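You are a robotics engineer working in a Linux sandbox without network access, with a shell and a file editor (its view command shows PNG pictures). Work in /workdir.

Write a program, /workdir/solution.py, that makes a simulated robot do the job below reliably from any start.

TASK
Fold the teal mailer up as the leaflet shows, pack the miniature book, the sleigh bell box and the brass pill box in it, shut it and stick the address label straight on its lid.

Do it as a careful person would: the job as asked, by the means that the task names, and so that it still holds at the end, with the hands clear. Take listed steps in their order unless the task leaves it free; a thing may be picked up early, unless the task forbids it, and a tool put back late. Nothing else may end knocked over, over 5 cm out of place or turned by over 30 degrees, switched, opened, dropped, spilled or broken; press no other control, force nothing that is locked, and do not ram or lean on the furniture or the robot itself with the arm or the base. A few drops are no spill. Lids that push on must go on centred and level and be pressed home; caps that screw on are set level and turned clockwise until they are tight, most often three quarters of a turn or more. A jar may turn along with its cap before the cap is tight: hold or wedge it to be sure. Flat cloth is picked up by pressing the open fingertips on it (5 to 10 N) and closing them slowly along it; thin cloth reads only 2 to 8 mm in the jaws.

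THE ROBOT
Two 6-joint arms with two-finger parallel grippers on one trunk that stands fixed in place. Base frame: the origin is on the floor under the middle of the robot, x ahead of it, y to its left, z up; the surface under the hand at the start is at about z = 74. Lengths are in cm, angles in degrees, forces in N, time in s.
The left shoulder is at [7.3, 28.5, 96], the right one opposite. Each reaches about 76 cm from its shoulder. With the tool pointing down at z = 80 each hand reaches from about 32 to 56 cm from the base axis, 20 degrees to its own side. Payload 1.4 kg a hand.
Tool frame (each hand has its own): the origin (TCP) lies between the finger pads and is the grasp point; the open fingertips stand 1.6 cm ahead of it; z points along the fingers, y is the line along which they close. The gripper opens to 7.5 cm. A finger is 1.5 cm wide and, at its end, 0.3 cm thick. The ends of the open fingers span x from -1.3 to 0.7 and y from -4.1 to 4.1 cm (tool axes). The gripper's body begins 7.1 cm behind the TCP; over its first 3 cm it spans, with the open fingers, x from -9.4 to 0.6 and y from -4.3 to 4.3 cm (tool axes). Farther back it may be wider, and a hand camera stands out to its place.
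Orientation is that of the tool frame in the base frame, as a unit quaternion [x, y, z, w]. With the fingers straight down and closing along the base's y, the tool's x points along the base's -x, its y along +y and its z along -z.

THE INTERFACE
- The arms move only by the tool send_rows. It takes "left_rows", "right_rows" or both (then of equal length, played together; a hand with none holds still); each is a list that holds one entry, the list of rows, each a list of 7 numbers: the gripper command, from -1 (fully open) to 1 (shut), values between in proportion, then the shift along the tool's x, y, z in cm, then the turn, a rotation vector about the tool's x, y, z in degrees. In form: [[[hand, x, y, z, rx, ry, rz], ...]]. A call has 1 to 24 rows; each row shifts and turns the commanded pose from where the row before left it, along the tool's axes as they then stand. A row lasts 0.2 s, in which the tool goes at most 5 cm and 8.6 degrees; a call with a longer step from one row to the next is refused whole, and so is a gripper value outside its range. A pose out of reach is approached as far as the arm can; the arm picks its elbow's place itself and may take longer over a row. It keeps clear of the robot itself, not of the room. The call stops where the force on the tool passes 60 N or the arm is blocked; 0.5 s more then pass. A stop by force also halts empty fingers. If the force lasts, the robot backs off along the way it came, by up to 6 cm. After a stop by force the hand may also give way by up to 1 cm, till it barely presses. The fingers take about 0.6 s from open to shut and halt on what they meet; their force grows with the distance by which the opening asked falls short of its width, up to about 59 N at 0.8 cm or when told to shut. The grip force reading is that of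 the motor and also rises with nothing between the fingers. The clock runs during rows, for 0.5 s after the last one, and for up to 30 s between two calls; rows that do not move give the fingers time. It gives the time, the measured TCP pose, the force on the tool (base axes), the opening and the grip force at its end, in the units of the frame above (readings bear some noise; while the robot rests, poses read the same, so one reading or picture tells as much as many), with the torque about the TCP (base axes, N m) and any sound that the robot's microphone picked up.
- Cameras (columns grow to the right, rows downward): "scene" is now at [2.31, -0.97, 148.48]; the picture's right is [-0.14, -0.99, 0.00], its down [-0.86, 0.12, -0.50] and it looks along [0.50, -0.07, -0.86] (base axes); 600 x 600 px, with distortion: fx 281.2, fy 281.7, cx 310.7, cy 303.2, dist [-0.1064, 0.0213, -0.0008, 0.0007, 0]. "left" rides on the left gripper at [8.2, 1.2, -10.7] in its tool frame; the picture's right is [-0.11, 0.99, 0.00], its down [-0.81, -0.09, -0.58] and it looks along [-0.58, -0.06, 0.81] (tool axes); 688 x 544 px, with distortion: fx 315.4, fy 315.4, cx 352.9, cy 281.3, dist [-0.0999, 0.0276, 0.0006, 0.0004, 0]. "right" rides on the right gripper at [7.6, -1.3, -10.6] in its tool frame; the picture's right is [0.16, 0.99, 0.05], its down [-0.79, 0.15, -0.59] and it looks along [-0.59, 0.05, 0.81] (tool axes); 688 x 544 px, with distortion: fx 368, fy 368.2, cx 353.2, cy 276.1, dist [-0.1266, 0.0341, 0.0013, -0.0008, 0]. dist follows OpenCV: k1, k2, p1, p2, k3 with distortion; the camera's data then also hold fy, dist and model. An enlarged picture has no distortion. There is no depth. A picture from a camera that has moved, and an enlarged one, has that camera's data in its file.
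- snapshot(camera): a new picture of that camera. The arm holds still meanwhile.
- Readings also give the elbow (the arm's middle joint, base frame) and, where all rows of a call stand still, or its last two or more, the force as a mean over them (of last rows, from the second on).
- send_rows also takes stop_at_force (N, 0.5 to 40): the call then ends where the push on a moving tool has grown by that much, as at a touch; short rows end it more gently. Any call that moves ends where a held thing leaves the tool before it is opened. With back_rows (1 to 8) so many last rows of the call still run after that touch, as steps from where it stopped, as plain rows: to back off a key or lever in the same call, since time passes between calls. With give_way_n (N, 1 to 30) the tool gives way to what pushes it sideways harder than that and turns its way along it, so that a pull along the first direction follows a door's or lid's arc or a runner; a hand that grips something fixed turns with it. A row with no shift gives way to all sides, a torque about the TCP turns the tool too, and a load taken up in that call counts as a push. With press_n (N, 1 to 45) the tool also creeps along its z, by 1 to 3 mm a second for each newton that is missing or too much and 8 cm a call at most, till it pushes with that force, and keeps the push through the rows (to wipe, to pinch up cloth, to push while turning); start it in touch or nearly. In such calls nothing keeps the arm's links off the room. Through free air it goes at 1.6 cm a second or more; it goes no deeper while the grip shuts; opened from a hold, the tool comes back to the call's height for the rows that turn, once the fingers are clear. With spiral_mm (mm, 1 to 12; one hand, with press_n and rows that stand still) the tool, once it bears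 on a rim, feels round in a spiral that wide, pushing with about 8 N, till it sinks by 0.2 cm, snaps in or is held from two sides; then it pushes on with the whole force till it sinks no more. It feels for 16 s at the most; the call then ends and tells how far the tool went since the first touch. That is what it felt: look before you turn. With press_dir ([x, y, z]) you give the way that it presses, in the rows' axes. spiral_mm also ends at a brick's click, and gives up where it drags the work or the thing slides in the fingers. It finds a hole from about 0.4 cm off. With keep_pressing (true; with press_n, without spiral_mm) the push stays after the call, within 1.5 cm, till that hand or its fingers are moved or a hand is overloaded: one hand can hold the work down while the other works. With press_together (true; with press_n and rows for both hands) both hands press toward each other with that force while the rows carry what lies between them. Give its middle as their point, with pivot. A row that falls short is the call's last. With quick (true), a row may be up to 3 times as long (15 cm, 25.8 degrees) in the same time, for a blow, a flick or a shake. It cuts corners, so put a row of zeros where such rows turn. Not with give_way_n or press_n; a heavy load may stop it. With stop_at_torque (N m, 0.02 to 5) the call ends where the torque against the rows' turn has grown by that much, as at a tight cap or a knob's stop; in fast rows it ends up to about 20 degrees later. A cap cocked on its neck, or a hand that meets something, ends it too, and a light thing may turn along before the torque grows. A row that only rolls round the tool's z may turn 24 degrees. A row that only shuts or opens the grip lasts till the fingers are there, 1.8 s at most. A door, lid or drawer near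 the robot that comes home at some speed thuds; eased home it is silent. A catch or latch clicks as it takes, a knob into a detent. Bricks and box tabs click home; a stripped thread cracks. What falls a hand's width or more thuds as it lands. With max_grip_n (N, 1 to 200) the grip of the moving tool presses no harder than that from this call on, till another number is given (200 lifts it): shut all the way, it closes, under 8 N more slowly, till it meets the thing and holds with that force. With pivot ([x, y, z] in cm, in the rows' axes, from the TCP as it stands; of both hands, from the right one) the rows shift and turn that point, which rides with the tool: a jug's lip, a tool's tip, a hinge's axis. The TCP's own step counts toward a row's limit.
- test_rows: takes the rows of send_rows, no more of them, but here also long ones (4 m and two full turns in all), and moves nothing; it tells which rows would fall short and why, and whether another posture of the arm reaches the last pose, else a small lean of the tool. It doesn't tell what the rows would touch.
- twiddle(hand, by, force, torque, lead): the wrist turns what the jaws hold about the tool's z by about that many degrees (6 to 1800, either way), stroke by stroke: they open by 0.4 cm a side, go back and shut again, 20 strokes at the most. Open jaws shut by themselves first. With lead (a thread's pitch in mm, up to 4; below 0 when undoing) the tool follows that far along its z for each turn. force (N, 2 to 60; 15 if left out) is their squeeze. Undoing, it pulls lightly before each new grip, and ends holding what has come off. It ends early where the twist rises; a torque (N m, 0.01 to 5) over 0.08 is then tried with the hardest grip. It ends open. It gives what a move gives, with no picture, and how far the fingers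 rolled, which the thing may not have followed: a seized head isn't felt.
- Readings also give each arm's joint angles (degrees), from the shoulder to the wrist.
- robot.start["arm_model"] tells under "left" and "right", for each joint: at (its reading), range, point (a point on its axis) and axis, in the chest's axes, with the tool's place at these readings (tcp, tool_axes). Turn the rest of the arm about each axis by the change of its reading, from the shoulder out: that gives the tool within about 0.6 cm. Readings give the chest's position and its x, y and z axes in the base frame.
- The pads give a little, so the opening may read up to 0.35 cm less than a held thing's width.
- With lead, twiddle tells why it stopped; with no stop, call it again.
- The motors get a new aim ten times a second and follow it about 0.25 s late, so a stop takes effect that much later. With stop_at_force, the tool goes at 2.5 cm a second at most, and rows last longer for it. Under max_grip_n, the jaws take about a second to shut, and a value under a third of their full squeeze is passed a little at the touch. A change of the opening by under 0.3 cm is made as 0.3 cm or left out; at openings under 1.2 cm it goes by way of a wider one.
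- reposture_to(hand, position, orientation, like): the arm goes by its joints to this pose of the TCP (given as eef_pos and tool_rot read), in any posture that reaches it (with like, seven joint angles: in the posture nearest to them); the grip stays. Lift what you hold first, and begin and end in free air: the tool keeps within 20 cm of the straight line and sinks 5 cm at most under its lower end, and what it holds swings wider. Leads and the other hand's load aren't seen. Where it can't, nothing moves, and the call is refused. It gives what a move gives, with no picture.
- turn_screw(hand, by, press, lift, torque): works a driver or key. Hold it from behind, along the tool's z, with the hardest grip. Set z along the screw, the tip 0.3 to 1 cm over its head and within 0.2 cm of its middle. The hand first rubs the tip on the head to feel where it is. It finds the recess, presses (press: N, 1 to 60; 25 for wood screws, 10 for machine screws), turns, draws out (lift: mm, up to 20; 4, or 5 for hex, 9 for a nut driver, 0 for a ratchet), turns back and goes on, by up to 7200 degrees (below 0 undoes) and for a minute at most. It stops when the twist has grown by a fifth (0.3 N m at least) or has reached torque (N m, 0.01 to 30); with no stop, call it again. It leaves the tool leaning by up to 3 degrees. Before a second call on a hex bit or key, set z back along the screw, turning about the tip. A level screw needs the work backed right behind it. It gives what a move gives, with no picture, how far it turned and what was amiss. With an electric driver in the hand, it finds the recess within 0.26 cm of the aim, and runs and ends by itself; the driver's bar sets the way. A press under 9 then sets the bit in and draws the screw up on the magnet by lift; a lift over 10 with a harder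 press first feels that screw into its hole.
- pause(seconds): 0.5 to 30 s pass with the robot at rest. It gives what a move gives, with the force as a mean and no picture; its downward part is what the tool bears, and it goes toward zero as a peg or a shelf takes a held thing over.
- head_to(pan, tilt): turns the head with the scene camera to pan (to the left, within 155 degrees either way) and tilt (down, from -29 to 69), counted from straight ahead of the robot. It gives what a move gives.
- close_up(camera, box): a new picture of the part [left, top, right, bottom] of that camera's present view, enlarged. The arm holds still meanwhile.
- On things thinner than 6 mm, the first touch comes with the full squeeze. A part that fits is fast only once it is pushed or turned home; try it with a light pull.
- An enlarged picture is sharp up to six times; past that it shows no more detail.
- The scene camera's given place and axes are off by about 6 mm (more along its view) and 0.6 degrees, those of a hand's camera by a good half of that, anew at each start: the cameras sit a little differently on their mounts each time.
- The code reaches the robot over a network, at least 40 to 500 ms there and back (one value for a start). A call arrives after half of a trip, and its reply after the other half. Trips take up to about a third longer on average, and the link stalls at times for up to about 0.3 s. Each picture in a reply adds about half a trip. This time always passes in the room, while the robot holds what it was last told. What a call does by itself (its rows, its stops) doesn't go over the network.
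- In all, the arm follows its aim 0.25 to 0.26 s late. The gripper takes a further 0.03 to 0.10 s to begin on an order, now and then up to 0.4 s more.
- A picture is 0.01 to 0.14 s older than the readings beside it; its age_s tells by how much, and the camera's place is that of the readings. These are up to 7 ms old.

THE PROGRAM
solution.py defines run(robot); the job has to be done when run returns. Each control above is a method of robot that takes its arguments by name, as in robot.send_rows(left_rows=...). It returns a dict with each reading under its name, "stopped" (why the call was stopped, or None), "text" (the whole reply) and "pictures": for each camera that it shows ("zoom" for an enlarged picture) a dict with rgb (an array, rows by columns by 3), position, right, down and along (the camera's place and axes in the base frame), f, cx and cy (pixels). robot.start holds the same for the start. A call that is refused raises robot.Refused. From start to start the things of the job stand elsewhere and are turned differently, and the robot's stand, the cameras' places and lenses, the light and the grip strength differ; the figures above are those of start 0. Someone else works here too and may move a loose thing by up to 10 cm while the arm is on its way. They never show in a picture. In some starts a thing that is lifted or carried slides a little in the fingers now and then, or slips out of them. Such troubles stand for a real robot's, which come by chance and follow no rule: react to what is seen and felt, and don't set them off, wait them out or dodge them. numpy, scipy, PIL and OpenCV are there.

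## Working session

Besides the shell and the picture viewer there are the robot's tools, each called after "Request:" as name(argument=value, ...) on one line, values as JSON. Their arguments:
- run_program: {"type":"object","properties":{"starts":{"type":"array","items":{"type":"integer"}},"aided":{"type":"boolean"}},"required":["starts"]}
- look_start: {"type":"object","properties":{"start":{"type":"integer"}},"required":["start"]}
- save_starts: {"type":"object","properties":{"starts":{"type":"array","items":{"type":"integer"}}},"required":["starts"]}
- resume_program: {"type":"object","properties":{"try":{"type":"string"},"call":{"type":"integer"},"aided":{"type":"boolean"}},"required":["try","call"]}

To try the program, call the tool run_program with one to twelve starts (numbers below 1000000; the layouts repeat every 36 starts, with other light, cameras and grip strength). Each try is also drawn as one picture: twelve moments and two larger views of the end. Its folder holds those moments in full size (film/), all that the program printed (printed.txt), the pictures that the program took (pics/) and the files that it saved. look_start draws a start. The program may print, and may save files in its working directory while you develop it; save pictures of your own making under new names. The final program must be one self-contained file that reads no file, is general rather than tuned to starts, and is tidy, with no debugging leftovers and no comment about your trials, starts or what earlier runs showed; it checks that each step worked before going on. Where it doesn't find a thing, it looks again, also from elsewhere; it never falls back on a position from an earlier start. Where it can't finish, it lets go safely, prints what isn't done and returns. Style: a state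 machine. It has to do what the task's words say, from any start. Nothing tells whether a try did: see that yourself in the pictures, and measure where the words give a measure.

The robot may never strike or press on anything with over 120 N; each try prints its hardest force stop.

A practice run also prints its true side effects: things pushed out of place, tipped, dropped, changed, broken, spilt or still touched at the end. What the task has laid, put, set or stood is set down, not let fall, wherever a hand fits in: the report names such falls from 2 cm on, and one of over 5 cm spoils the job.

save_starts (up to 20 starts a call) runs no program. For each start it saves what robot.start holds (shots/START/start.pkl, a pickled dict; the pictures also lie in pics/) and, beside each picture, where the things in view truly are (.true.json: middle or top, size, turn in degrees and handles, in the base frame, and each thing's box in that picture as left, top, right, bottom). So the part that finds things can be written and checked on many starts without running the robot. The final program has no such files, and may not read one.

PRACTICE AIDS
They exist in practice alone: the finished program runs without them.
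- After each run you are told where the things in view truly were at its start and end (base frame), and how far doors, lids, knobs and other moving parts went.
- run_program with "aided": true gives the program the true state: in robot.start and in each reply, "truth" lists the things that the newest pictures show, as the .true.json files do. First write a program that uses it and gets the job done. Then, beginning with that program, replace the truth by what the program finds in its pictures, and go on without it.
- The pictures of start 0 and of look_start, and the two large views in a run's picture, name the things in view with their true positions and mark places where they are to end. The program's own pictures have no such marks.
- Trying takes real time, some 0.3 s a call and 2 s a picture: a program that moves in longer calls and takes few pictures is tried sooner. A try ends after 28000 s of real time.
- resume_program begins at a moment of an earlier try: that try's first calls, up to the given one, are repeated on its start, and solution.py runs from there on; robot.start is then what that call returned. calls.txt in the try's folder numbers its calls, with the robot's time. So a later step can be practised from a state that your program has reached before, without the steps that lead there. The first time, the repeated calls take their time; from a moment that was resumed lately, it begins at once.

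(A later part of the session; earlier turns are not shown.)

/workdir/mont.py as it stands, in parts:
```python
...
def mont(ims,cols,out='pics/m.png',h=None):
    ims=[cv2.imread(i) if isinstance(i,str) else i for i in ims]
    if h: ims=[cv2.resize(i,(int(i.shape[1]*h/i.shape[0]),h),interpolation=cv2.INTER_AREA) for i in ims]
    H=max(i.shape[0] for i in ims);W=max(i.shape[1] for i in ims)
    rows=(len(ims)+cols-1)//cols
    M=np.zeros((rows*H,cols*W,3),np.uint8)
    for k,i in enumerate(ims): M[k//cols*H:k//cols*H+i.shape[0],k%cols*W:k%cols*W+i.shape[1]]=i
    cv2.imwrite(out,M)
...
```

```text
truly, at the start (base frame, cm): teal mailer middle [29.7, -0.2, 73.2], turned -109.0 degrees; miniature book middle [26.6, -33.2, 74.5], turned 117.0 degrees; teal mailer inside top [30.1, -0.3, 73.4], turned -109.0 degrees; sleigh bell box middle [34.2, -44.3, 74.7], turned 20.0 degrees; brass pill box middle [31.0, -38.3, 74.5], turned 173.0 degrees; address label middle [25.1, 30.8, 80.6], turned -85.0 degrees; teal mailer front wall middle [21.2, 2.7, 73.2], turned to 0.0 degrees (shut 90.0, open 0.0); teal mailer left front ear middle [25.2, 14.2, 73.2], turned to -0.0 degrees (shut 90.0, open 0.0); teal mailer left outer wall middle [33.9, 12.2, 73.2], turned to -0.0 degrees (shut 90.0, open 0.0); teal mailer back wall middle [38.3, -3.1, 73.2], turned to -0.0 degrees (shut 90.0, open 0.0); teal mailer right front ear middle [17.4, -8.8, 73.2], turned to -0.0 degrees (shut 90.0, open 0.0); teal mailer left wall top middle [35.0, 15.5, 73.2], turned to 0.0 degrees (shut 90.0, open 0.0); teal mailer right outer wall middle [25.6, -12.5, 73.2], turned to -0.0 degrees (shut 90.0, open 0.0); teal mailer left back ear middle [42.0, 8.5, 73.2], turned to 0.0 degrees (shut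 90.0, open 0.0); teal mailer left inner wall middle [36.1, 18.7, 73.2], turned to 0.0 degrees (shut 90.0, open 0.0); teal mailer right wall top middle [24.4, -15.8, 73.2], turned to 0.0 degrees (shut 90.0, open 0.0)
truly, at the end (base frame, cm): teal mailer middle [40.9, 6.1, 73.2], turned -89.0 degrees; address label middle [41.2, 6.2, 79.5], turned -89.0 degrees; label feeder middle [28.8, 31.2, 76.8], turned -85.0 degrees; mailing carton left flap middle [45.9, 33.9, 82.4], turned to 7.0 degrees (shut -90.0, open 60.0); order tray middle [30.9, -38.8, 73.7], turned -162.0 degrees; mailing carton back flap middle [52.7, 42.2, 82.9], turned to 4.0 degrees (shut -90.0, open 60.0); mailing carton front flap middle [55.7, 29.6, 82.9], turned to 6.0 degrees (shut -90.0, open 60.0); mailing carton middle [54.2, 35.9, 76.2], turned 13.0 degrees; teal mailer left wall top middle [40.7, 15.6, 79.6], turned to 89.7 degrees (shut 90.0, open 0.0); mailing carton right flap middle [62.5, 37.9, 82.4], turned to 5.0 degrees (shut -90.0, open 60.0); teal mailer left front ear middle [37.4, 15.5, 76.3], turned to 89.8 degrees (shut 90.0, open 0.0); teal mailer left outer wall middle [40.7, 16.0, 76.4], turned to 89.6 degrees (shut 90.0, open 0.0); teal mailer left inner wall middle [40.7, 15.2, 76.5], turned to 89.7 degrees (shut 90.0, open 0.0); teal mailer left lid wing middle [40.8, 14.7, 77.0], turned to 91.8 degrees (shut 90.0, open 0.0)
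truly, parts that move: teal mailer front wall turns from 90 (shut) to 0 (open) degrees: 0 at the start, 0 to 136 on the way, 89.4 at the end; teal mailer left front ear turns from 90 (shut) to 0 (open) degrees: -0 at the start, -3 to 163.3 on the way, 89.8 at the end; teal mailer left outer wall turns from 90 (shut) to 0 (open) degrees: -0 at the start, -3.7 to 90.4 on the way, 89.6 at the end; teal mailer back wall turns from 90 (shut) to 0 (open) degrees: -0 at the start, -0 to 91.2 on the way, 90.8 at the end; teal mailer right front ear turns from 90 (shut) to 0 (open) degrees: -0 at the start, -3 to 163.9 on the way, 89.9 at the end; teal mailer left wall top turns from 90 (shut) to 0 (open) degrees: 0 at the start, 0 to 90.5 on the way, 89.7 at the end; teal mailer right outer wall turns from 90 (shut) to 0 (open) degrees: -0 at the start, -0.1 to 90.6 on the way, 89.6 at the end; teal mailer left back ear turns from 90 (shut) to 0 (open) degrees: 0 at the start, -5.6 to 159.1 on the way, 89.5 at the end
The check failed after trying to clear the way for the wings
The check failed after trying to clear the way for the wings
The check failed after trying to clear the way for the wings

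start 363: the program ran to its end; ended at 1506 s after 692 calls; force stops 0; side effects: none; picture: runs/137_start363/film.png
truly, at the start (base frame, cm): teal mailer middle [39.1, -5.6, 73.8], turned -85.0 degrees; miniature book middle [34.7, -36.2, 75.0], turned 175.0 degrees; teal mailer inside top [39.5, -5.6, 74.0], turned -85.0 degrees; sleigh bell box middle [48.7, -37.6, 75.2], turned -117.0 degrees; brass pill box middle [40.9, -35.0, 75.0], turned -81.0 degrees; address label middle [41.8, 37.1, 81.2], turned -105.0 degrees; label feeder middle [45.4, 36.2, 77.4], turned -105.0 degrees; mailing carton right flap middle [55.7, 31.5, 83.0], turned to 5.0 degrees (shut -90.0, open 60.0); teal mailer left inner wall middle [37.3, 14.2, 73.8], turned to 0.0 degrees (shut 90.0, open 0.0); teal mailer left wall top middle [37.7, 10.8, 73.8], turned to 0.0 degrees (shut 90.0, open 0.0); order tray middle [41.8, -36.0, 74.2], turned -91.0 degrees; mailing carton front flap middle [65.2, 36.5, 83.4], turned to 6.0 degrees (shut -90.0, open 60.0); mailing carton back flap middle [63.0, 23.8, 83.4], turned to 4.0 degrees (shut -90.0, open 60.0); teal mailer left outer wall middle [38.0, 7.3, 73.8], turned to -0.0 degrees (shut 90.0, open 0.0); teal mailer left front ear middle [29.2, 5.7, 73.8], turned to -0.0 degrees (shut 90.0, open 0.0); mailing carton middle [64.1, 30.1, 76.8], turned 170.0 degrees
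truly, at the end (base frame, cm): teal mailer middle [42.8, 6.2, 73.8], turned -98.0 degrees; address label middle [43.1, 6.2, 80.1], turned -97.0 degrees; label feeder middle [45.4, 36.2, 77.4], turned -105.0 degrees; order tray middle [41.9, -36.1, 74.2], turned -91.0 degrees; mailing carton right flap middle [55.7, 31.5, 83.0], turned to 5.0 degrees (shut -90.0, open 60.0); teal mailer left wall top middle [44.2, 15.6, 80.1], turned to 88.7 degrees (shut 90.0, open 0.0); teal mailer left front ear middle [40.9, 16.1, 76.9], turned to 89.9 degrees (shut 90.0, open 0.0); mailing carton front flap middle [65.2, 36.5, 83.4], turned to 6.0 degrees (shut -90.0, open 60.0); teal mailer left outer wall middle [44.2, 15.9, 77.0], turned to 89.6 degrees (shut 90.0, open 0.0); teal mailer left inner wall middle [44.1, 15.2, 77.0], turned to 90.6 degrees (shut 90.0, open 0.0); teal mailer left lid wing middle [44.1, 14.7, 77.6], turned to 92.6 degrees (shut 90.0, open 0.0)
truly, parts that move: mailing carton right flap turns from -90 (shut) to 60 (open) degrees: 5 at the start, 5 to 5 on the way, 5 at the end; teal mailer left inner wall turns from 90 (shut) to 0 (open) degrees: 0 at the start, 0 to 105.8 on the way, 90.6 at the end; teal mailer left wall top turns from 90 (shut) to 0 (open) degrees: 0 at the start, -0.1 to 88.9 on the way, 88.7 at the end; mailing carton front flap turns from -90 (shut) to 60 (open) degrees: 6 at the start, 6 to 6 on the way, 6 at the end; mailing carton back flap turns from -90 (shut) to 60 (open) degrees: 4 at the start, 4 to 4 on the way, 4 at the end; teal mailer left outer wall turns from 90 (shut) to 0 (open) degrees: -0 at the start, -6.4 to 91.1 on the way, 89.6 at the end; teal mailer left front ear turns from 90 (shut) to 0 (open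) degrees: -0 at the start, -4.3 to 164.5 on the way, 89.9 at the end; teal mailer right inner wall turns from 90 (shut) to 0 (open) degrees: 0 at the start, 0 to 111.4 on the way, 86.2 at the end
Trouble trying to raise the back wall: the fingers miss the lid's wing
The check failed after trying to fold the right ears in
The check failed after trying to fold the right wing

start 364: the program ran to its end; ended at 1361 s after 640 calls; force stops 0; side effects: none; picture: runs/137_start364/film.png
truly, at the start (base frame, cm): teal mailer middle [43.5, 1.5, 73.3], turned -99.0 degrees; miniature book middle [50.4, -41.4, 74.4], turned 47.0 degrees; teal mailer inside top [43.9, 1.4, 73.4], turned -99.0 degrees; sleigh bell box middle [39.9, -30.4, 74.7], turned 15.0 degrees; brass pill box middle [43.0, -38.6, 74.5], turned 137.0 degrees; address label middle [43.8, 37.4, 80.6], turned -122.0 degrees; label feeder middle [46.9, 35.5, 76.9], turned -122.0 degrees; teal mailer right inner wall middle [40.4, -18.2, 73.3], turned to 0.0 degrees (shut 90.0, open 0.0); teal mailer right wall top middle [41.0, -14.8, 73.3], turned to 0.0 degrees (shut 90.0, open 0.0); teal mailer right front ear middle [32.8, -9.1, 73.3], turned to -0.0 degrees (shut 90.0, open 0.0); order tray middle [45.2, -36.2, 73.7], turned 26.0 degrees; teal mailer right outer wall middle [41.5, -11.3, 73.3], turned to -0.0 degrees (shut 90.0, open 0.0); mailing carton front flap middle [58.1, 28.4, 82.9], turned to 6.0 degrees (shut -90.0, open 60.0); teal mailer left inner wall middle [46.6, 21.2, 73.3], turned to 0.0 degrees (shut 90.0, open 0.0); teal mailer right back ear middle [50.5, -11.9, 73.3], turned to 0.0 degrees (shut 90.0, open 0.0); teal mailer left front ear middle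 [36.6, 14.9, 73.3], turned to -0.0 degrees (shut 90.0, open 0.0)
truly, at the end (base frame, cm): teal mailer middle [42.7, 5.8, 73.3], turned -101.0 degrees; address label middle [43.0, 6.0, 79.5], turned -102.0 degrees; label feeder middle [47.0, 35.5, 76.9], turned -122.0 degrees; order tray middle [45.2, -36.2, 73.7], turned 26.0 degrees; mailing carton front flap middle [58.1, 28.4, 82.9], turned to 6.0 degrees (shut -90.0, open 60.0); teal mailer left wall top middle [44.6, 15.1, 79.6], turned to 88.5 degrees (shut 90.0, open 0.0); teal mailer left front ear middle [41.3, 15.8, 76.3], turned to 89.9 degrees (shut 90.0, open 0.0); mailing carton left flap middle [64.8, 36.9, 82.4], turned to 7.0 degrees (shut -90.0, open 60.0); teal mailer left outer wall middle [44.6, 15.5, 76.4], turned to 89.6 degrees (shut 90.0, open 0.0); teal mailer left inner wall middle [44.5, 14.8, 76.5], turned to 90.9 degrees (shut 90.0, open 0.0); teal mailer left lid wing middle [44.5, 14.2, 77.0], turned to 92.5 degrees (shut 90.0, open 0.0)
truly, parts that move: teal mailer right inner wall turns from 90 (shut) to 0 (open) degrees: 0 at the start, 0 to 110.3 on the way, 89.6 at the end; teal mailer right wall top turns from 90 (shut) to 0 (open) degrees: 0 at the start, 0 to 97.8 on the way, 89.8 at the end; teal mailer right front ear turns from 90 (shut) to 0 (open) degrees: -0 at the start, -3.7 to 161.3 on the way, 89.7 at the end; teal mailer right outer wall turns from 90 (shut) to 0 (open) degrees: -0 at the start, -0.5 to 90.6 on the way, 89.6 at the end; mailing carton front flap turns from -90 (shut) to 60 (open) degrees: 6 at the start, 6 to 6 on the way, 6 at the end; teal mailer left inner wall turns from 90 (shut) to 0 (open) degrees: 0 at the start, 0 to 109.4 on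 the way, 90.9 at the end; teal mailer right back ear turns from 90 (shut) to 0 (open) degrees: 0 at the start, -2.6 to 155.8 on the way, 89.5 at the end; teal mailer left front ear turns from 90 (shut) to 0 (open) degrees: -0 at the start, -3.7 to 162.8 on the way, 89.9 at the end

start 365: the program ran to its end; ended at 1492 s after 638 calls; force stops 0; side effects: none; picture: runs/137_start365/film.png
truly, at the start (base frame, cm): teal mailer middle [42.1, 12.0, 74.8], turned -112.0 degrees; miniature book middle [39.2, -24.7, 76.0], turned 156.0 degrees; teal mailer inside top [42.4, 11.9, 74.9], turned -112.0 degrees; sleigh bell box middle [53.9, -27.9, 76.1], turned -64.0 degrees; brass pill box middle [47.2, -28.0, 76.0], turned 169.0 degrees; address label middle [37.4, 43.3, 82.1], turned -101.0 degrees; teal mailer front wall middle [33.7, 15.3, 74.8], turned to 0.0 degrees (shut 90.0, open 0.0); teal mailer right front ear middle [29.3, 4.0, 74.8], turned to -0.0 degrees (shut 90.0, open 0.0); teal mailer left front ear middle [38.2, 26.6, 74.8], turned to -0.0 degrees (shut 90.0, open 0.0); teal mailer right outer wall middle [37.3, -0.1, 74.8], turned to -0.0 degrees (shut 90.0, open 0.0); teal mailer right wall top middle [36.0, -3.3, 74.8], turned to 0.0 degrees (shut 90.0, open 0.0); teal mailer left outer wall middle [46.8, 24.1, 74.8], turned to -0.0 degrees (shut 90.0, open 0.0); teal mailer back wall middle [50.5, 8.7, 74.8], turned to -0.0 degrees (shut 90.0, open 0.0); teal mailer right inner wall middle [34.7, -6.5, 74.8], turned to 0.0 degrees (shut 90.0, open 0.0); teal mailer left wall top middle [48.1, 27.3, 74.8], turned to 0.0 degrees (shut 90.0, open 0.0); teal mailer right back ear middle [45.9, -2.5, 74.8], turned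 to 0.0 degrees (shut 90.0, open 0.0)
truly, at the end (base frame, cm): teal mailer middle [41.8, 7.1, 74.8], turned -99.0 degrees; address label middle [42.4, 7.2, 81.1], turned -99.0 degrees; label feeder middle [41.0, 42.6, 78.4], turned -100.0 degrees; mailing carton left flap middle [58.0, 36.4, 83.9], turned to 7.0 degrees (shut -90.0, open 60.0); order tray middle [46.8, -27.1, 75.2], turned -91.0 degrees; mailing carton back flap middle [63.3, 45.7, 84.4], turned to 4.0 degrees (shut -90.0, open 60.0); teal mailer left wall top middle [43.2, 16.5, 81.1], turned to 88.9 degrees (shut 90.0, open 0.0); teal mailer left front ear middle [39.9, 17.0, 77.8], turned to 89.9 degrees (shut 90.0, open 0.0); teal mailer left outer wall middle [43.2, 16.9, 77.9], turned to 89.6 degrees (shut 90.0, open 0.0); teal mailer left inner wall middle [43.1, 16.1, 78.0], turned to 90.4 degrees (shut 90.0, open 0.0); teal mailer left lid wing middle [43.1, 15.6, 78.5], turned to 93.2 degrees (shut 90.0, open 0.0)
truly, parts that move: teal mailer front wall turns from 90 (shut) to 0 (open) degrees: 0 at the start, 0 to 135.6 on the way, 89.4 at the end; teal mailer right front ear turns from 90 (shut) to 0 (open) degrees: -0 at the start, -2.5 to 162.8 on the way, 89.7 at the end; teal mailer left front ear turns from 90 (shut) to 0 (open) degrees: -0 at the start, -2.5 to 165 on the way, 89.9 at the end; teal mailer right outer wall turns from 90 (shut) to 0 (open) degrees: -0 at the start, -0.7 to 90.6 on the way, 89.6 at the end; teal mailer right wall top turns from 90 (shut) to 0 (open) degrees: 0 at the start, 0 to 89.7 on the way, 88.4 at the end; teal mailer left outer wall turns from 90 (shut) to 0 (open) degrees: -0 at the start, -3.9 to 90.6 on the way, 89.6 at the end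; teal mailer back wall turns from 90 (shut) to 0 (open) degrees: -0 at the start, -0 to 91.2 on the way, 90.9 at the end; teal mailer right inner wall turns from 90 (shut) to 0 (open) degrees: 0 at the start, 0 to 116.8 on the way, 91 at the end

start 367: the program ran to its end; ended at 1394 s after 676 calls; force stops 0; side effects: none; picture: runs/137_start367/film.png
truly, at the start (base frame, cm): teal mailer middle [28.2, -2.6, 73.2], turned -85.0 degrees; miniature book middle [37.7, -40.1, 74.4], turned -6.0 degrees; teal mailer inside top [28.6, -2.5, 73.3], turned -85.0 degrees; sleigh bell box middle [51.1, -35.2, 74.7], turned -110.0 degrees; brass pill box middle [44.8, -34.2, 74.5], turned 94.0 degrees; address label middle [25.7, 36.3, 80.5], turned -50.0 degrees; teal mailer front wall middle [19.2, -3.4, 73.2], turned to 0.0 degrees (shut 90.0, open 0.0); teal mailer right inner wall middle [29.9, -22.4, 73.2], turned to 0.0 degrees (shut 90.0, open 0.0); teal mailer left outer wall middle [27.0, 10.4, 73.2], turned to -0.0 degrees (shut 90.0, open 0.0); teal mailer back wall middle [37.2, -1.8, 73.2], turned to -0.0 degrees (shut 90.0, open 0.0); order tray middle [44.9, -37.0, 73.7], turned -82.0 degrees; teal mailer right wall top middle [29.6, -19.0, 73.2], turned to 0.0 degrees (shut 90.0, open 0.0); teal mailer left front ear middle [18.2, 8.7, 73.2], turned to -0.0 degrees (shut 90.0, open 0.0); teal mailer left back ear middle [36.0, 10.3, 73.2], turned to 0.0 degrees (shut 90.0, open 0.0); teal mailer left wall top middle [26.7, 13.9, 73.2], turned to 0.0 degrees (shut 90.0, open 0.0); teal mailer right back ear middle [38.1, -13.8, 73.2], turned to 0.0 degrees (shut 90.0, open 0.0)
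truly, at the end (base frame, cm): teal mailer middle [43.3, 6.1, 73.2], turned -88.0 degrees; address label middle [43.8, 6.0, 79.4], turned -88.0 degrees; label feeder middle [28.6, 38.7, 76.8], turned -50.0 degrees; mailing carton right flap middle [46.3, 38.8, 82.3], turned to 5.0 degrees (shut -90.0, open 60.0); mailing carton front flap middle [55.9, 43.7, 82.8], turned to 6.0 degrees (shut -90.0, open 60.0); order tray middle [44.8, -37.0, 73.7], turned -82.0 degrees; mailing carton back flap middle [53.5, 31.0, 82.8], turned to 4.0 degrees (shut -90.0, open 60.0); mailing carton middle [54.7, 37.3, 76.1], turned 169.0 degrees; teal mailer left wall top middle [43.1, 15.6, 79.5], turned to 89.5 degrees (shut 90.0, open 0.0); mailing carton left flap middle [63.1, 35.7, 82.3], turned to 7.0 degrees (shut -90.0, open 60.0); teal mailer left front ear middle [39.8, 15.5, 76.2], turned to 89.8 degrees (shut 90.0, open 0.0); teal mailer left outer wall middle [43.1, 16.0, 76.3], turned to 89.6 degrees (shut 90.0, open 0.0); teal mailer left inner wall middle [43.1, 15.2, 76.4], turned to 89.8 degrees (shut 90.0, open 0.0); teal mailer left lid wing middle [43.2, 14.7, 76.9], turned to 93.0 degrees (shut 90.0, open 0.0)
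truly, parts that move: teal mailer front wall turns from 90 (shut) to 0 (open) degrees: 0 at the start, 0 to 134.9 on the way, 89.4 at the end; teal mailer right inner wall turns from 90 (shut) to 0 (open) degrees: 0 at the start, 0 to 116.3 on the way, 91 at the end; teal mailer left outer wall turns from 90 (shut) to 0 (open) degrees: -0 at the start, -4.6 to 90.6 on the way, 89.6 at the end; teal mailer back wall turns from 90 (shut) to 0 (open) degrees: -0 at the start, -0.1 to 91.2 on the way, 90.8 at the end; teal mailer right wall top turns from 90 (shut) to 0 (open) degrees: 0 at the start, 0 to 89.5 on the way, 88.3 at the end; teal mailer left front ear turns from 90 (shut) to 0 (open) degrees: -0 at the start, -1.4 to 164.5 on the way, 89.8 at the end; teal mailer left back ear turns from 90 (shut) to 0 (open) degrees: 0 at the start, 0 to 164.7 on the way, 89.5 at the end; teal mailer left wall top turns from 90 (shut) to 0 (open) degrees: 0 at the start, 0 to 94 on the way, 89.5 at the end
The check failed after trying to pack the pill box

start 368: the program ran to its end; ended at 1348 s after 640 calls; force stops 0; side effects: none; picture: runs/137_start368/film.png
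truly, at the start (base frame, cm): teal mailer middle [38.1, 2.9, 73.9], turned -105.0 degrees; miniature book middle [42.4, -31.2, 75.2], turned 52.0 degrees; teal mailer inside top [38.5, 2.8, 74.1], turned -105.0 degrees; sleigh bell box middle [53.0, -40.3, 75.3], turned -175.0 degrees; brass pill box middle [48.3, -34.9, 75.2], turned -178.0 degrees; address label middle [34.5, 36.9, 81.3], turned -72.0 degrees; label feeder middle [38.0, 38.0, 77.5], turned -72.0 degrees; mailing carton left flap middle [56.8, 27.5, 83.1], turned to 7.0 degrees (shut -90.0, open 60.0); teal mailer left inner wall middle [43.3, 22.1, 73.9], turned to 0.0 degrees (shut 90.0, open 0.0); teal mailer left wall top middle [42.5, 18.8, 73.9], turned to 0.0 degrees (shut 90.0, open 0.0); mailing carton back flap middle [67.0, 30.5, 83.5], turned to 4.0 degrees (shut -90.0, open 60.0); teal mailer left front ear middle [32.7, 16.9, 73.9], turned to -0.0 degrees (shut 90.0, open 0.0); teal mailer left outer wall middle [41.5, 15.4, 73.9], turned to -0.0 degrees (shut 90.0, open 0.0); order tray middle [47.8, -35.5, 74.3], turned -132.0 degrees; mailing carton front flap middle [62.6, 18.4, 83.5], turned to 6.0 degrees (shut -90.0, open 60.0); mailing carton middle [64.8, 24.5, 76.9], turned -20.0 degrees
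truly, at the end (base frame, cm): teal mailer middle [39.0, 1.9, 73.9], turned -90.0 degrees; address label middle [39.7, 1.7, 80.2], turned -89.0 degrees; label feeder middle [38.0, 38.0, 77.5], turned -72.0 degrees; order tray middle [47.8, -35.5, 74.4], turned -132.0 degrees; mailing carton left flap middle [56.8, 27.5, 83.1], turned to 7.0 degrees (shut -90.0, open 60.0); teal mailer left wall top middle [39.1, 11.4, 80.2], turned to 89.6 degrees (shut 90.0, open 0.0)
truly, parts that move: mailing carton left flap turns from -90 (shut) to 60 (open) degrees: 7 at the start, 7 to 7 on the way, 7 at the end; teal mailer left inner wall turns from 90 (shut) to 0 (open) degrees: 0 at the start, 0 to 110.3 on the way, 89.7 at the end; teal mailer left wall top turns from 90 (shut) to 0 (open) degrees: 0 at the start, 0 to 97.9 on the way, 89.6 at the end; mailing carton back flap turns from -90 (shut) to 60 (open) degrees: 4 at the start, 4 to 4 on the way, 4 at the end; teal mailer left front ear turns from 90 (shut) to 0 (open) degrees: -0 at the start, -2.6 to 162.4 on the way, 89.5 at the end; teal mailer left outer wall turns from 90 (shut) to 0 (open) degrees: -0 at the start, -1.2 to 90.6 on the way, 89.6 at the end; mailing carton front flap turns from -90 (shut) to 60 (open) degrees: 6 at the start, 6 to 6 on the way, 6 at the end; teal mailer right inner wall turns from 90 (shut) to 0 (open) degrees: 0 at the start, 0 to 109.2 on the way, 86.4 at the end

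start 369: the program ran to its end; ended at 1514 s after 628 calls; force stops 0; side effects: none; picture: runs/137_start369/film.png
truly, at the start (base frame, cm): teal mailer middle [37.5, 16.5, 74.2], turned -110.0 degrees; miniature book middle [31.4, -16.7, 75.5], turned 145.0 degrees; teal mailer inside top [37.9, 16.4, 74.3], turned -110.0 degrees; sleigh bell box middle [43.0, -25.0, 75.7], turned 149.0 degrees; brass pill box middle [38.2, -19.5, 75.6], turned -13.0 degrees; teal mailer right inner wall middle [30.8, -2.2, 74.2], turned to 0.0 degrees (shut 90.0, open 0.0); teal mailer front wall middle [29.0, 19.5, 74.2], turned to 0.0 degrees (shut 90.0, open 0.0); teal mailer right wall top middle [32.0, 1.0, 74.2], turned to 0.0 degrees (shut 90.0, open 0.0); teal mailer right outer wall middle [33.2, 4.3, 74.2], turned to -0.0 degrees (shut 90.0, open 0.0); teal mailer back wall middle [46.1, 13.4, 74.2], turned to -0.0 degrees (shut 90.0, open 0.0); teal mailer left outer wall middle [41.9, 28.7, 74.2], turned to -0.0 degrees (shut 90.0, open 0.0); teal mailer left front ear middle [33.2, 30.9, 74.2], turned to -0.0 degrees (shut 90.0, open 0.0); teal mailer right front ear middle [25.1, 8.1, 74.2], turned to -0.0 degrees (shut 90.0, open 0.0); teal mailer left wall top middle [43.1, 32.0, 74.2], turned to 0.0 degrees (shut 90.0, open 0.0); teal mailer left back ear middle [50.0, 24.9, 74.2], turned to 0.0 degrees (shut 90.0, open 0.0); teal mailer right back ear middle [41.9, 2.1, 74.2], turned to 0.0 degrees (shut 90.0, open 0.0)
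truly, at the end (base frame, cm): teal mailer middle [40.6, 5.0, 74.2], turned -88.0 degrees; address label middle [41.1, 5.2, 80.5], turned -87.0 degrees; label feeder middle [33.6, 55.7, 77.8], turned -59.0 degrees; mailing carton right flap middle [48.4, 52.2, 83.4], turned to 5.0 degrees (shut -90.0, open 60.0); mailing carton back flap middle [53.7, 42.9, 83.8], turned to 4.0 degrees (shut -90.0, open 60.0); mailing carton front flap middle [58.8, 54.8, 83.8], turned to 6.0 degrees (shut -90.0, open 60.0); order tray middle [36.9, -21.0, 74.7], turned -123.0 degrees; mailing carton middle [56.2, 48.8, 77.1], turned 157.0 degrees; teal mailer left wall top middle [40.2, 14.5, 80.5], turned to 89.0 degrees (shut 90.0, open 0.0); mailing carton left flap middle [64.1, 45.4, 83.4], turned to 7.0 degrees (shut -90.0, open 60.0); teal mailer left front ear middle [36.9, 14.4, 77.2], turned to 89.5 degrees (shut 90.0, open 0.0); teal mailer left outer wall middle [40.2, 14.9, 77.4], turned to 89.6 degrees (shut 90.0, open 0.0); teal mailer left inner wall middle [40.2, 14.1, 77.4], turned to 90.4 degrees (shut 90.0, open 0.0); teal mailer left lid wing middle [40.3, 13.6, 77.9], turned to 93.9 degrees (shut 90.0, open 0.0)
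truly, parts that move: teal mailer right inner wall turns from 90 (shut) to 0 (open) degrees: 0 at the start, -0.1 to 111.5 on the way, 93.1 at the end; teal mailer front wall turns from 90 (shut) to 0 (open) degrees: 0 at the start, 0 to 136.5 on the way, 89.4 at the end; teal mailer right wall top turns from 90 (shut) to 0 (open) degrees: 0 at the start, -0.3 to 87.3 on the way, 86.2 at the end; teal mailer right outer wall turns from 90 (shut) to 0 (open) degrees: -0 at the start, -0.9 to 90.6 on the way, 89.6 at the end; teal mailer back wall turns from 90 (shut) to 0 (open) degrees: -0 at the start, -0 to 91.2 on the way, 90.8 at the end; teal mailer left outer wall turns from 90 (shut) to 0 (open) degrees: -0 at the start, -3.9 to 90.4 on the way, 89.6 at the end; teal mailer left front ear turns from 90 (shut) to 0 (open) degrees: -0 at the start, -3.8 to 167.5 on the way, 89.5 at the end; teal mailer right front ear turns from 90 (shut) to 0 (open) degrees: -0 at the start, -3.8 to 162.5 on the way, 89.5 at the end
Trouble trying to pack the sleigh bell box: the sleigh bell box slipped from the fingers

start 370: the program ran to its end; ended at 1530 s after 670 calls; force stops 0; side effects: none; picture: runs/137_start370/film.png
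truly, at the start (base frame, cm): teal mailer middle [26.7, -8.4, 74.1], turned -93.0 degrees; miniature book middle [34.3, -52.1, 75.4], turned 7.0 degrees; teal mailer inside top [27.1, -8.4, 74.2], turned -93.0 degrees; sleigh bell box middle [34.1, -38.9, 75.5], turned 162.0 degrees; brass pill box middle [32.6, -45.0, 75.4], turned 26.0 degrees; address label middle [36.2, 25.1, 81.4], turned -76.0 degrees; teal mailer left outer wall middle [27.5, 4.6, 74.1], turned to -0.0 degrees (shut 90.0, open 0.0); teal mailer left wall top middle [27.7, 8.1, 74.1], turned to 0.0 degrees (shut 90.0, open 0.0); teal mailer left front ear middle [18.5, 4.2, 74.1], turned to -0.0 degrees (shut 90.0, open 0.0); teal mailer left back ear middle [36.3, 3.2, 74.1], turned to 0.0 degrees (shut 90.0, open 0.0); teal mailer front wall middle [17.7, -7.9, 74.1], turned to 0.0 degrees (shut 90.0, open 0.0); teal mailer back wall middle [35.7, -8.9, 74.1], turned to -0.0 degrees (shut 90.0, open 0.0); teal mailer left inner wall middle [27.9, 11.5, 74.1], turned to 0.0 degrees (shut 90.0, open 0.0); teal mailer left lid wing middle [45.3, 1.5, 74.1], turned to 0.0 degrees (shut 90.0, open 0.0); teal mailer lid middle [44.6, -9.5, 74.1], turned to -0.0 degrees (shut 90.0, open 0.0); teal mailer right inner wall middle [25.5, -28.3, 74.1], turned to 0.0 degrees (shut 90.0, open 0.0)
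truly, at the end (base frame, cm): teal mailer middle [43.3, 6.5, 74.1], turned -92.0 degrees; address label middle [43.4, 6.5, 80.3], turned -92.0 degrees; order tray middle [34.7, -45.5, 74.5], turned -8.0 degrees; mailing carton right flap middle [52.7, 33.7, 83.2], turned to 5.0 degrees (shut -90.0, open 60.0); label feeder middle [39.8, 26.0, 77.7], turned -76.0 degrees; teal mailer left wall top middle [43.6, 16.0, 80.4], turned to 87.7 degrees (shut 90.0, open 0.0); mailing carton back flap middle [56.9, 23.9, 83.7], turned to 4.0 degrees (shut -90.0, open 60.0); mailing carton front flap middle [63.3, 35.1, 83.7], turned to 6.0 degrees (shut -90.0, open 60.0); teal mailer left front ear middle [40.3, 16.2, 77.1], turned to 89.8 degrees (shut 90.0, open 0.0); teal mailer left outer wall middle [43.6, 16.4, 77.2], turned to 89.6 degrees (shut 90.0, open 0.0); teal mailer left inner wall middle [43.6, 15.7, 77.3], turned to 91.7 degrees (shut 90.0, open 0.0); teal mailer left lid wing middle [43.7, 15.1, 77.8], turned to 94.1 degrees (shut 90.0, open 0.0)
truly, parts that move: teal mailer left outer wall turns from 90 (shut) to 0 (open) degrees: -0 at the start, -9 to 90.6 on the way, 89.6 at the end; teal mailer left wall top turns from 90 (shut) to 0 (open) degrees: 0 at the start, 0 to 88.7 on the way, 87.7 at the end; teal mailer left front ear turns from 90 (shut) to 0 (open) degrees: -0 at the start, -2.9 to 163 on the way, 89.8 at the end; teal mailer left back ear turns from 90 (shut) to 0 (open) degrees: 0 at the start, -3.2 to 162.4 on the way, 89.5 at the end; teal mailer front wall turns from 90 (shut) to 0 (open) degrees: 0 at the start, 0 to 135.9 on the way, 89.4 at the end; teal mailer back wall turns from 90 (shut) to 0 (open) degrees: -0 at the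 start, -0 to 91.2 on the way, 90.8 at the end; teal mailer left inner wall turns from 90 (shut) to 0 (open) degrees: 0 at the start, 0 to 116.8 on the way, 91.7 at the end; teal mailer left lid wing turns from 90 (shut) to 0 (open) degrees: 0 at the start, 0 to 163.7 on the way, 94.1 at the end

start 371: the program ran to its end; ended at 1539 s after 674 calls; force stops 0; side effects: none; picture: runs/137_start371/film.png
truly, at the start (base frame, cm): teal mailer middle [30.4, 18.1, 73.6], turned -47.0 degrees; miniature book middle [55.1, -24.1, 74.9], turned 142.0 degrees; teal mailer inside top [30.7, 18.3, 73.8], turned -47.0 degrees; sleigh bell box middle [43.3, -17.8, 75.1], turned 67.0 degrees; brass pill box middle [47.9, -23.1, 74.9], turned 0.0 degrees; address label middle [28.2, 50.5, 81.0], turned -83.0 degrees; teal mailer front wall middle [23.8, 11.9, 73.6], turned to 0.0 degrees (shut 90.0, open 0.0); teal mailer back wall middle [37.0, 24.3, 73.6], turned to -0.0 degrees (shut 90.0, open 0.0); teal mailer right outer wall middle [39.3, 8.6, 73.6], turned to -0.0 degrees (shut 90.0, open 0.0); teal mailer right front ear middle [32.2, 3.1, 73.6], turned to -0.0 degrees (shut 90.0, open 0.0); teal mailer left outer wall middle [21.5, 27.5, 73.6], turned to -0.0 degrees (shut 90.0, open 0.0); teal mailer left front ear middle [15.6, 20.7, 73.6], turned to -0.0 degrees (shut 90.0, open 0.0); teal mailer right wall top middle [41.7, 6.1, 73.6], turned to 0.0 degrees (shut 90.0, open 0.0); teal mailer right back ear middle [45.2, 15.4, 73.6], turned to 0.0 degrees (shut 90.0, open 0.0); teal mailer left back ear middle [28.5, 33.0, 73.6], turned to 0.0 degrees (shut 90.0, open 0.0); teal mailer left wall top middle [19.1, 30.0, 73.6],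 turned to 0.0 degrees (shut 90.0, open 0.0)
truly, at the end (base frame, cm): teal mailer middle [40.2, 3.6, 73.6], turned -89.0 degrees; address label middle [40.7, 4.3, 79.9], turned -88.0 degrees; label feeder middle [31.9, 50.9, 77.2], turned -84.0 degrees; mailing carton back flap middle [48.2, 56.3, 83.2], turned to 4.0 degrees (shut -90.0, open 60.0); mailing carton left flap middle [57.8, 51.5, 82.8], turned to 7.0 degrees (shut -90.0, open 60.0); mailing carton right flap middle [50.2, 66.8, 82.8], turned to 5.0 degrees (shut -90.0, open 60.0); mailing carton middle [53.9, 59.2, 76.6], turned 116.0 degrees; mailing carton front flap middle [59.8, 62.1, 83.2], turned to 6.0 degrees (shut -90.0, open 60.0); teal mailer left wall top middle [40.1, 13.1, 79.9], turned to 90.1 degrees (shut 90.0, open 0.0); teal mailer left front ear middle [36.8, 13.1, 76.7], turned to 89.6 degrees (shut 90.0, open 0.0); teal mailer left outer wall middle [40.1, 13.5, 76.8], turned to 89.6 degrees (shut 90.0, open 0.0); teal mailer left inner wall middle [40.1, 12.8, 76.8], turned to 89.2 degrees (shut 90.0, open 0.0); teal mailer left lid wing middle [40.2, 12.2, 77.3], turned to 92.7 degrees (shut 90.0, open 0.0); order tray middle [48.4, -20.0, 74.1], turned 52.0 degrees
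truly, parts that move: teal mailer front wall turns from 90 (shut) to 0 (open) degrees: 0 at the start, 0 to 136 on the way, 89.4 at the end; teal mailer back wall turns from 90 (shut) to 0 (open) degrees: -0 at the start, -0 to 91.2 on the way, 90.8 at the end; teal mailer right outer wall turns from 90 (shut) to 0 (open) degrees: -0 at the start, -0.3 to 90.7 on the way, 89.6 at the end; teal mailer right front ear turns from 90 (shut) to 0 (open) degrees: -0 at the start, -3 to 163.7 on the way, 89.5 at the end; teal mailer left outer wall turns from 90 (shut) to 0 (open) degrees: -0 at the start, -5.2 to 90.6 on the way, 89.6 at the end; teal mailer left front ear turns from 90 (shut) to 0 (open) degrees: -0 at the start, -3 to 166 on the way, 89.6 at the end; teal mailer right wall top turns from 90 (shut) to 0 (open) degrees: 0 at the start, 0 to 85.7 on the way, 85.4 at the end; teal mailer right back ear turns from 90 (shut) to 0 (open) degrees: 0 at the start, -4.5 to 160.6 on the way, 89.5 at the end
```

```bash
cd /workdir && ls runs | grep '^137' && cat mont.py && cmp solution.py sol_136.py && echo same && ls runs/137_start369/pics | tail -8 && ls runs/137_start369 runs/137_start369/film
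```

```text
137_start356
137_start360
137_start361
137_start362
137_start363
137_start364
137_start365
137_start367
137_start368
137_start369
137_start370
137_start371
import cv2,numpy as np,sys
def mont(ims,cols,out='pics/m.png',h=None):
    ims=[cv2.imread(i) if isinstance(i,str) else i for i in ims]
    if h: ims=[cv2.resize(i,(int(i.shape[1]*h/i.shape[0]),h),interpolation=cv2.INTER_AREA) for i in ims]
    H=max(i.shape[0] for i in ims);W=max(i.shape[1] for i in ims)
    rows=(len(ims)+cols-1)//cols
    M=np.zeros((rows*H,cols*W,3),np.uint8)
    for k,i in enumerate(ims): M[k//cols*H:k//cols*H+i.shape[0],k%cols*W:k%cols*W+i.shape[1]]=i
    cv2.imwrite(out,M)
if __name__=='__main__':
    mont(sys.argv[3:],int(sys.argv[1]),h=int(sys.argv[2]))
same
682_zoom.json
682_zoom.png
683_zoom.json
683_zoom.png
686_right.json
686_right.png
688_zoom.json
688_zoom.png
runs/137_start369:
calls.txt
film
film.png
pics
printed.txt
solution.py

runs/137_start369/film:
00_0s.png
01_39s.png
02_101s.png
03_163s.png
04_256s.png
05_417s.png
06_646s.png
07_800s.png
08_953s.png
09_1043s.png
10_1349s.png
11_1514s.png
```

```bash
cd /workdir && cat > endm.py <<'E'
import glob,sys,cv2
from mont import mont
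ims=[]
for d in sorted(glob.glob('runs/%s_start*'%sys.argv[1])):
    z=sorted(glob.glob(d+'/pics/*_zoom.png'),key=lambda p:int(p.split('/')[-1].split('_')[0]))
    im=cv2.imread(z[-1]); im=cv2.resize(im,(460,460),interpolation=cv2.INTER_AREA)
    cv2.putText(im,d.split('start')[1],(8,28),0,0.9,(0,0,255),2)
    ims.append(im)
mont(ims,4)
E
python3 endm.py 137; for s in 369 362; do echo == $s; cat runs/137_start$s/printed.txt | head -40; done
```

```text
== 369
Trouble trying to pack the sleigh bell box: the sleigh bell box slipped from the fingers
== 362
The check failed after trying to clear the way for the wings
The check failed after trying to clear the way for the wings
The check failed after trying to clear the way for the wings
```

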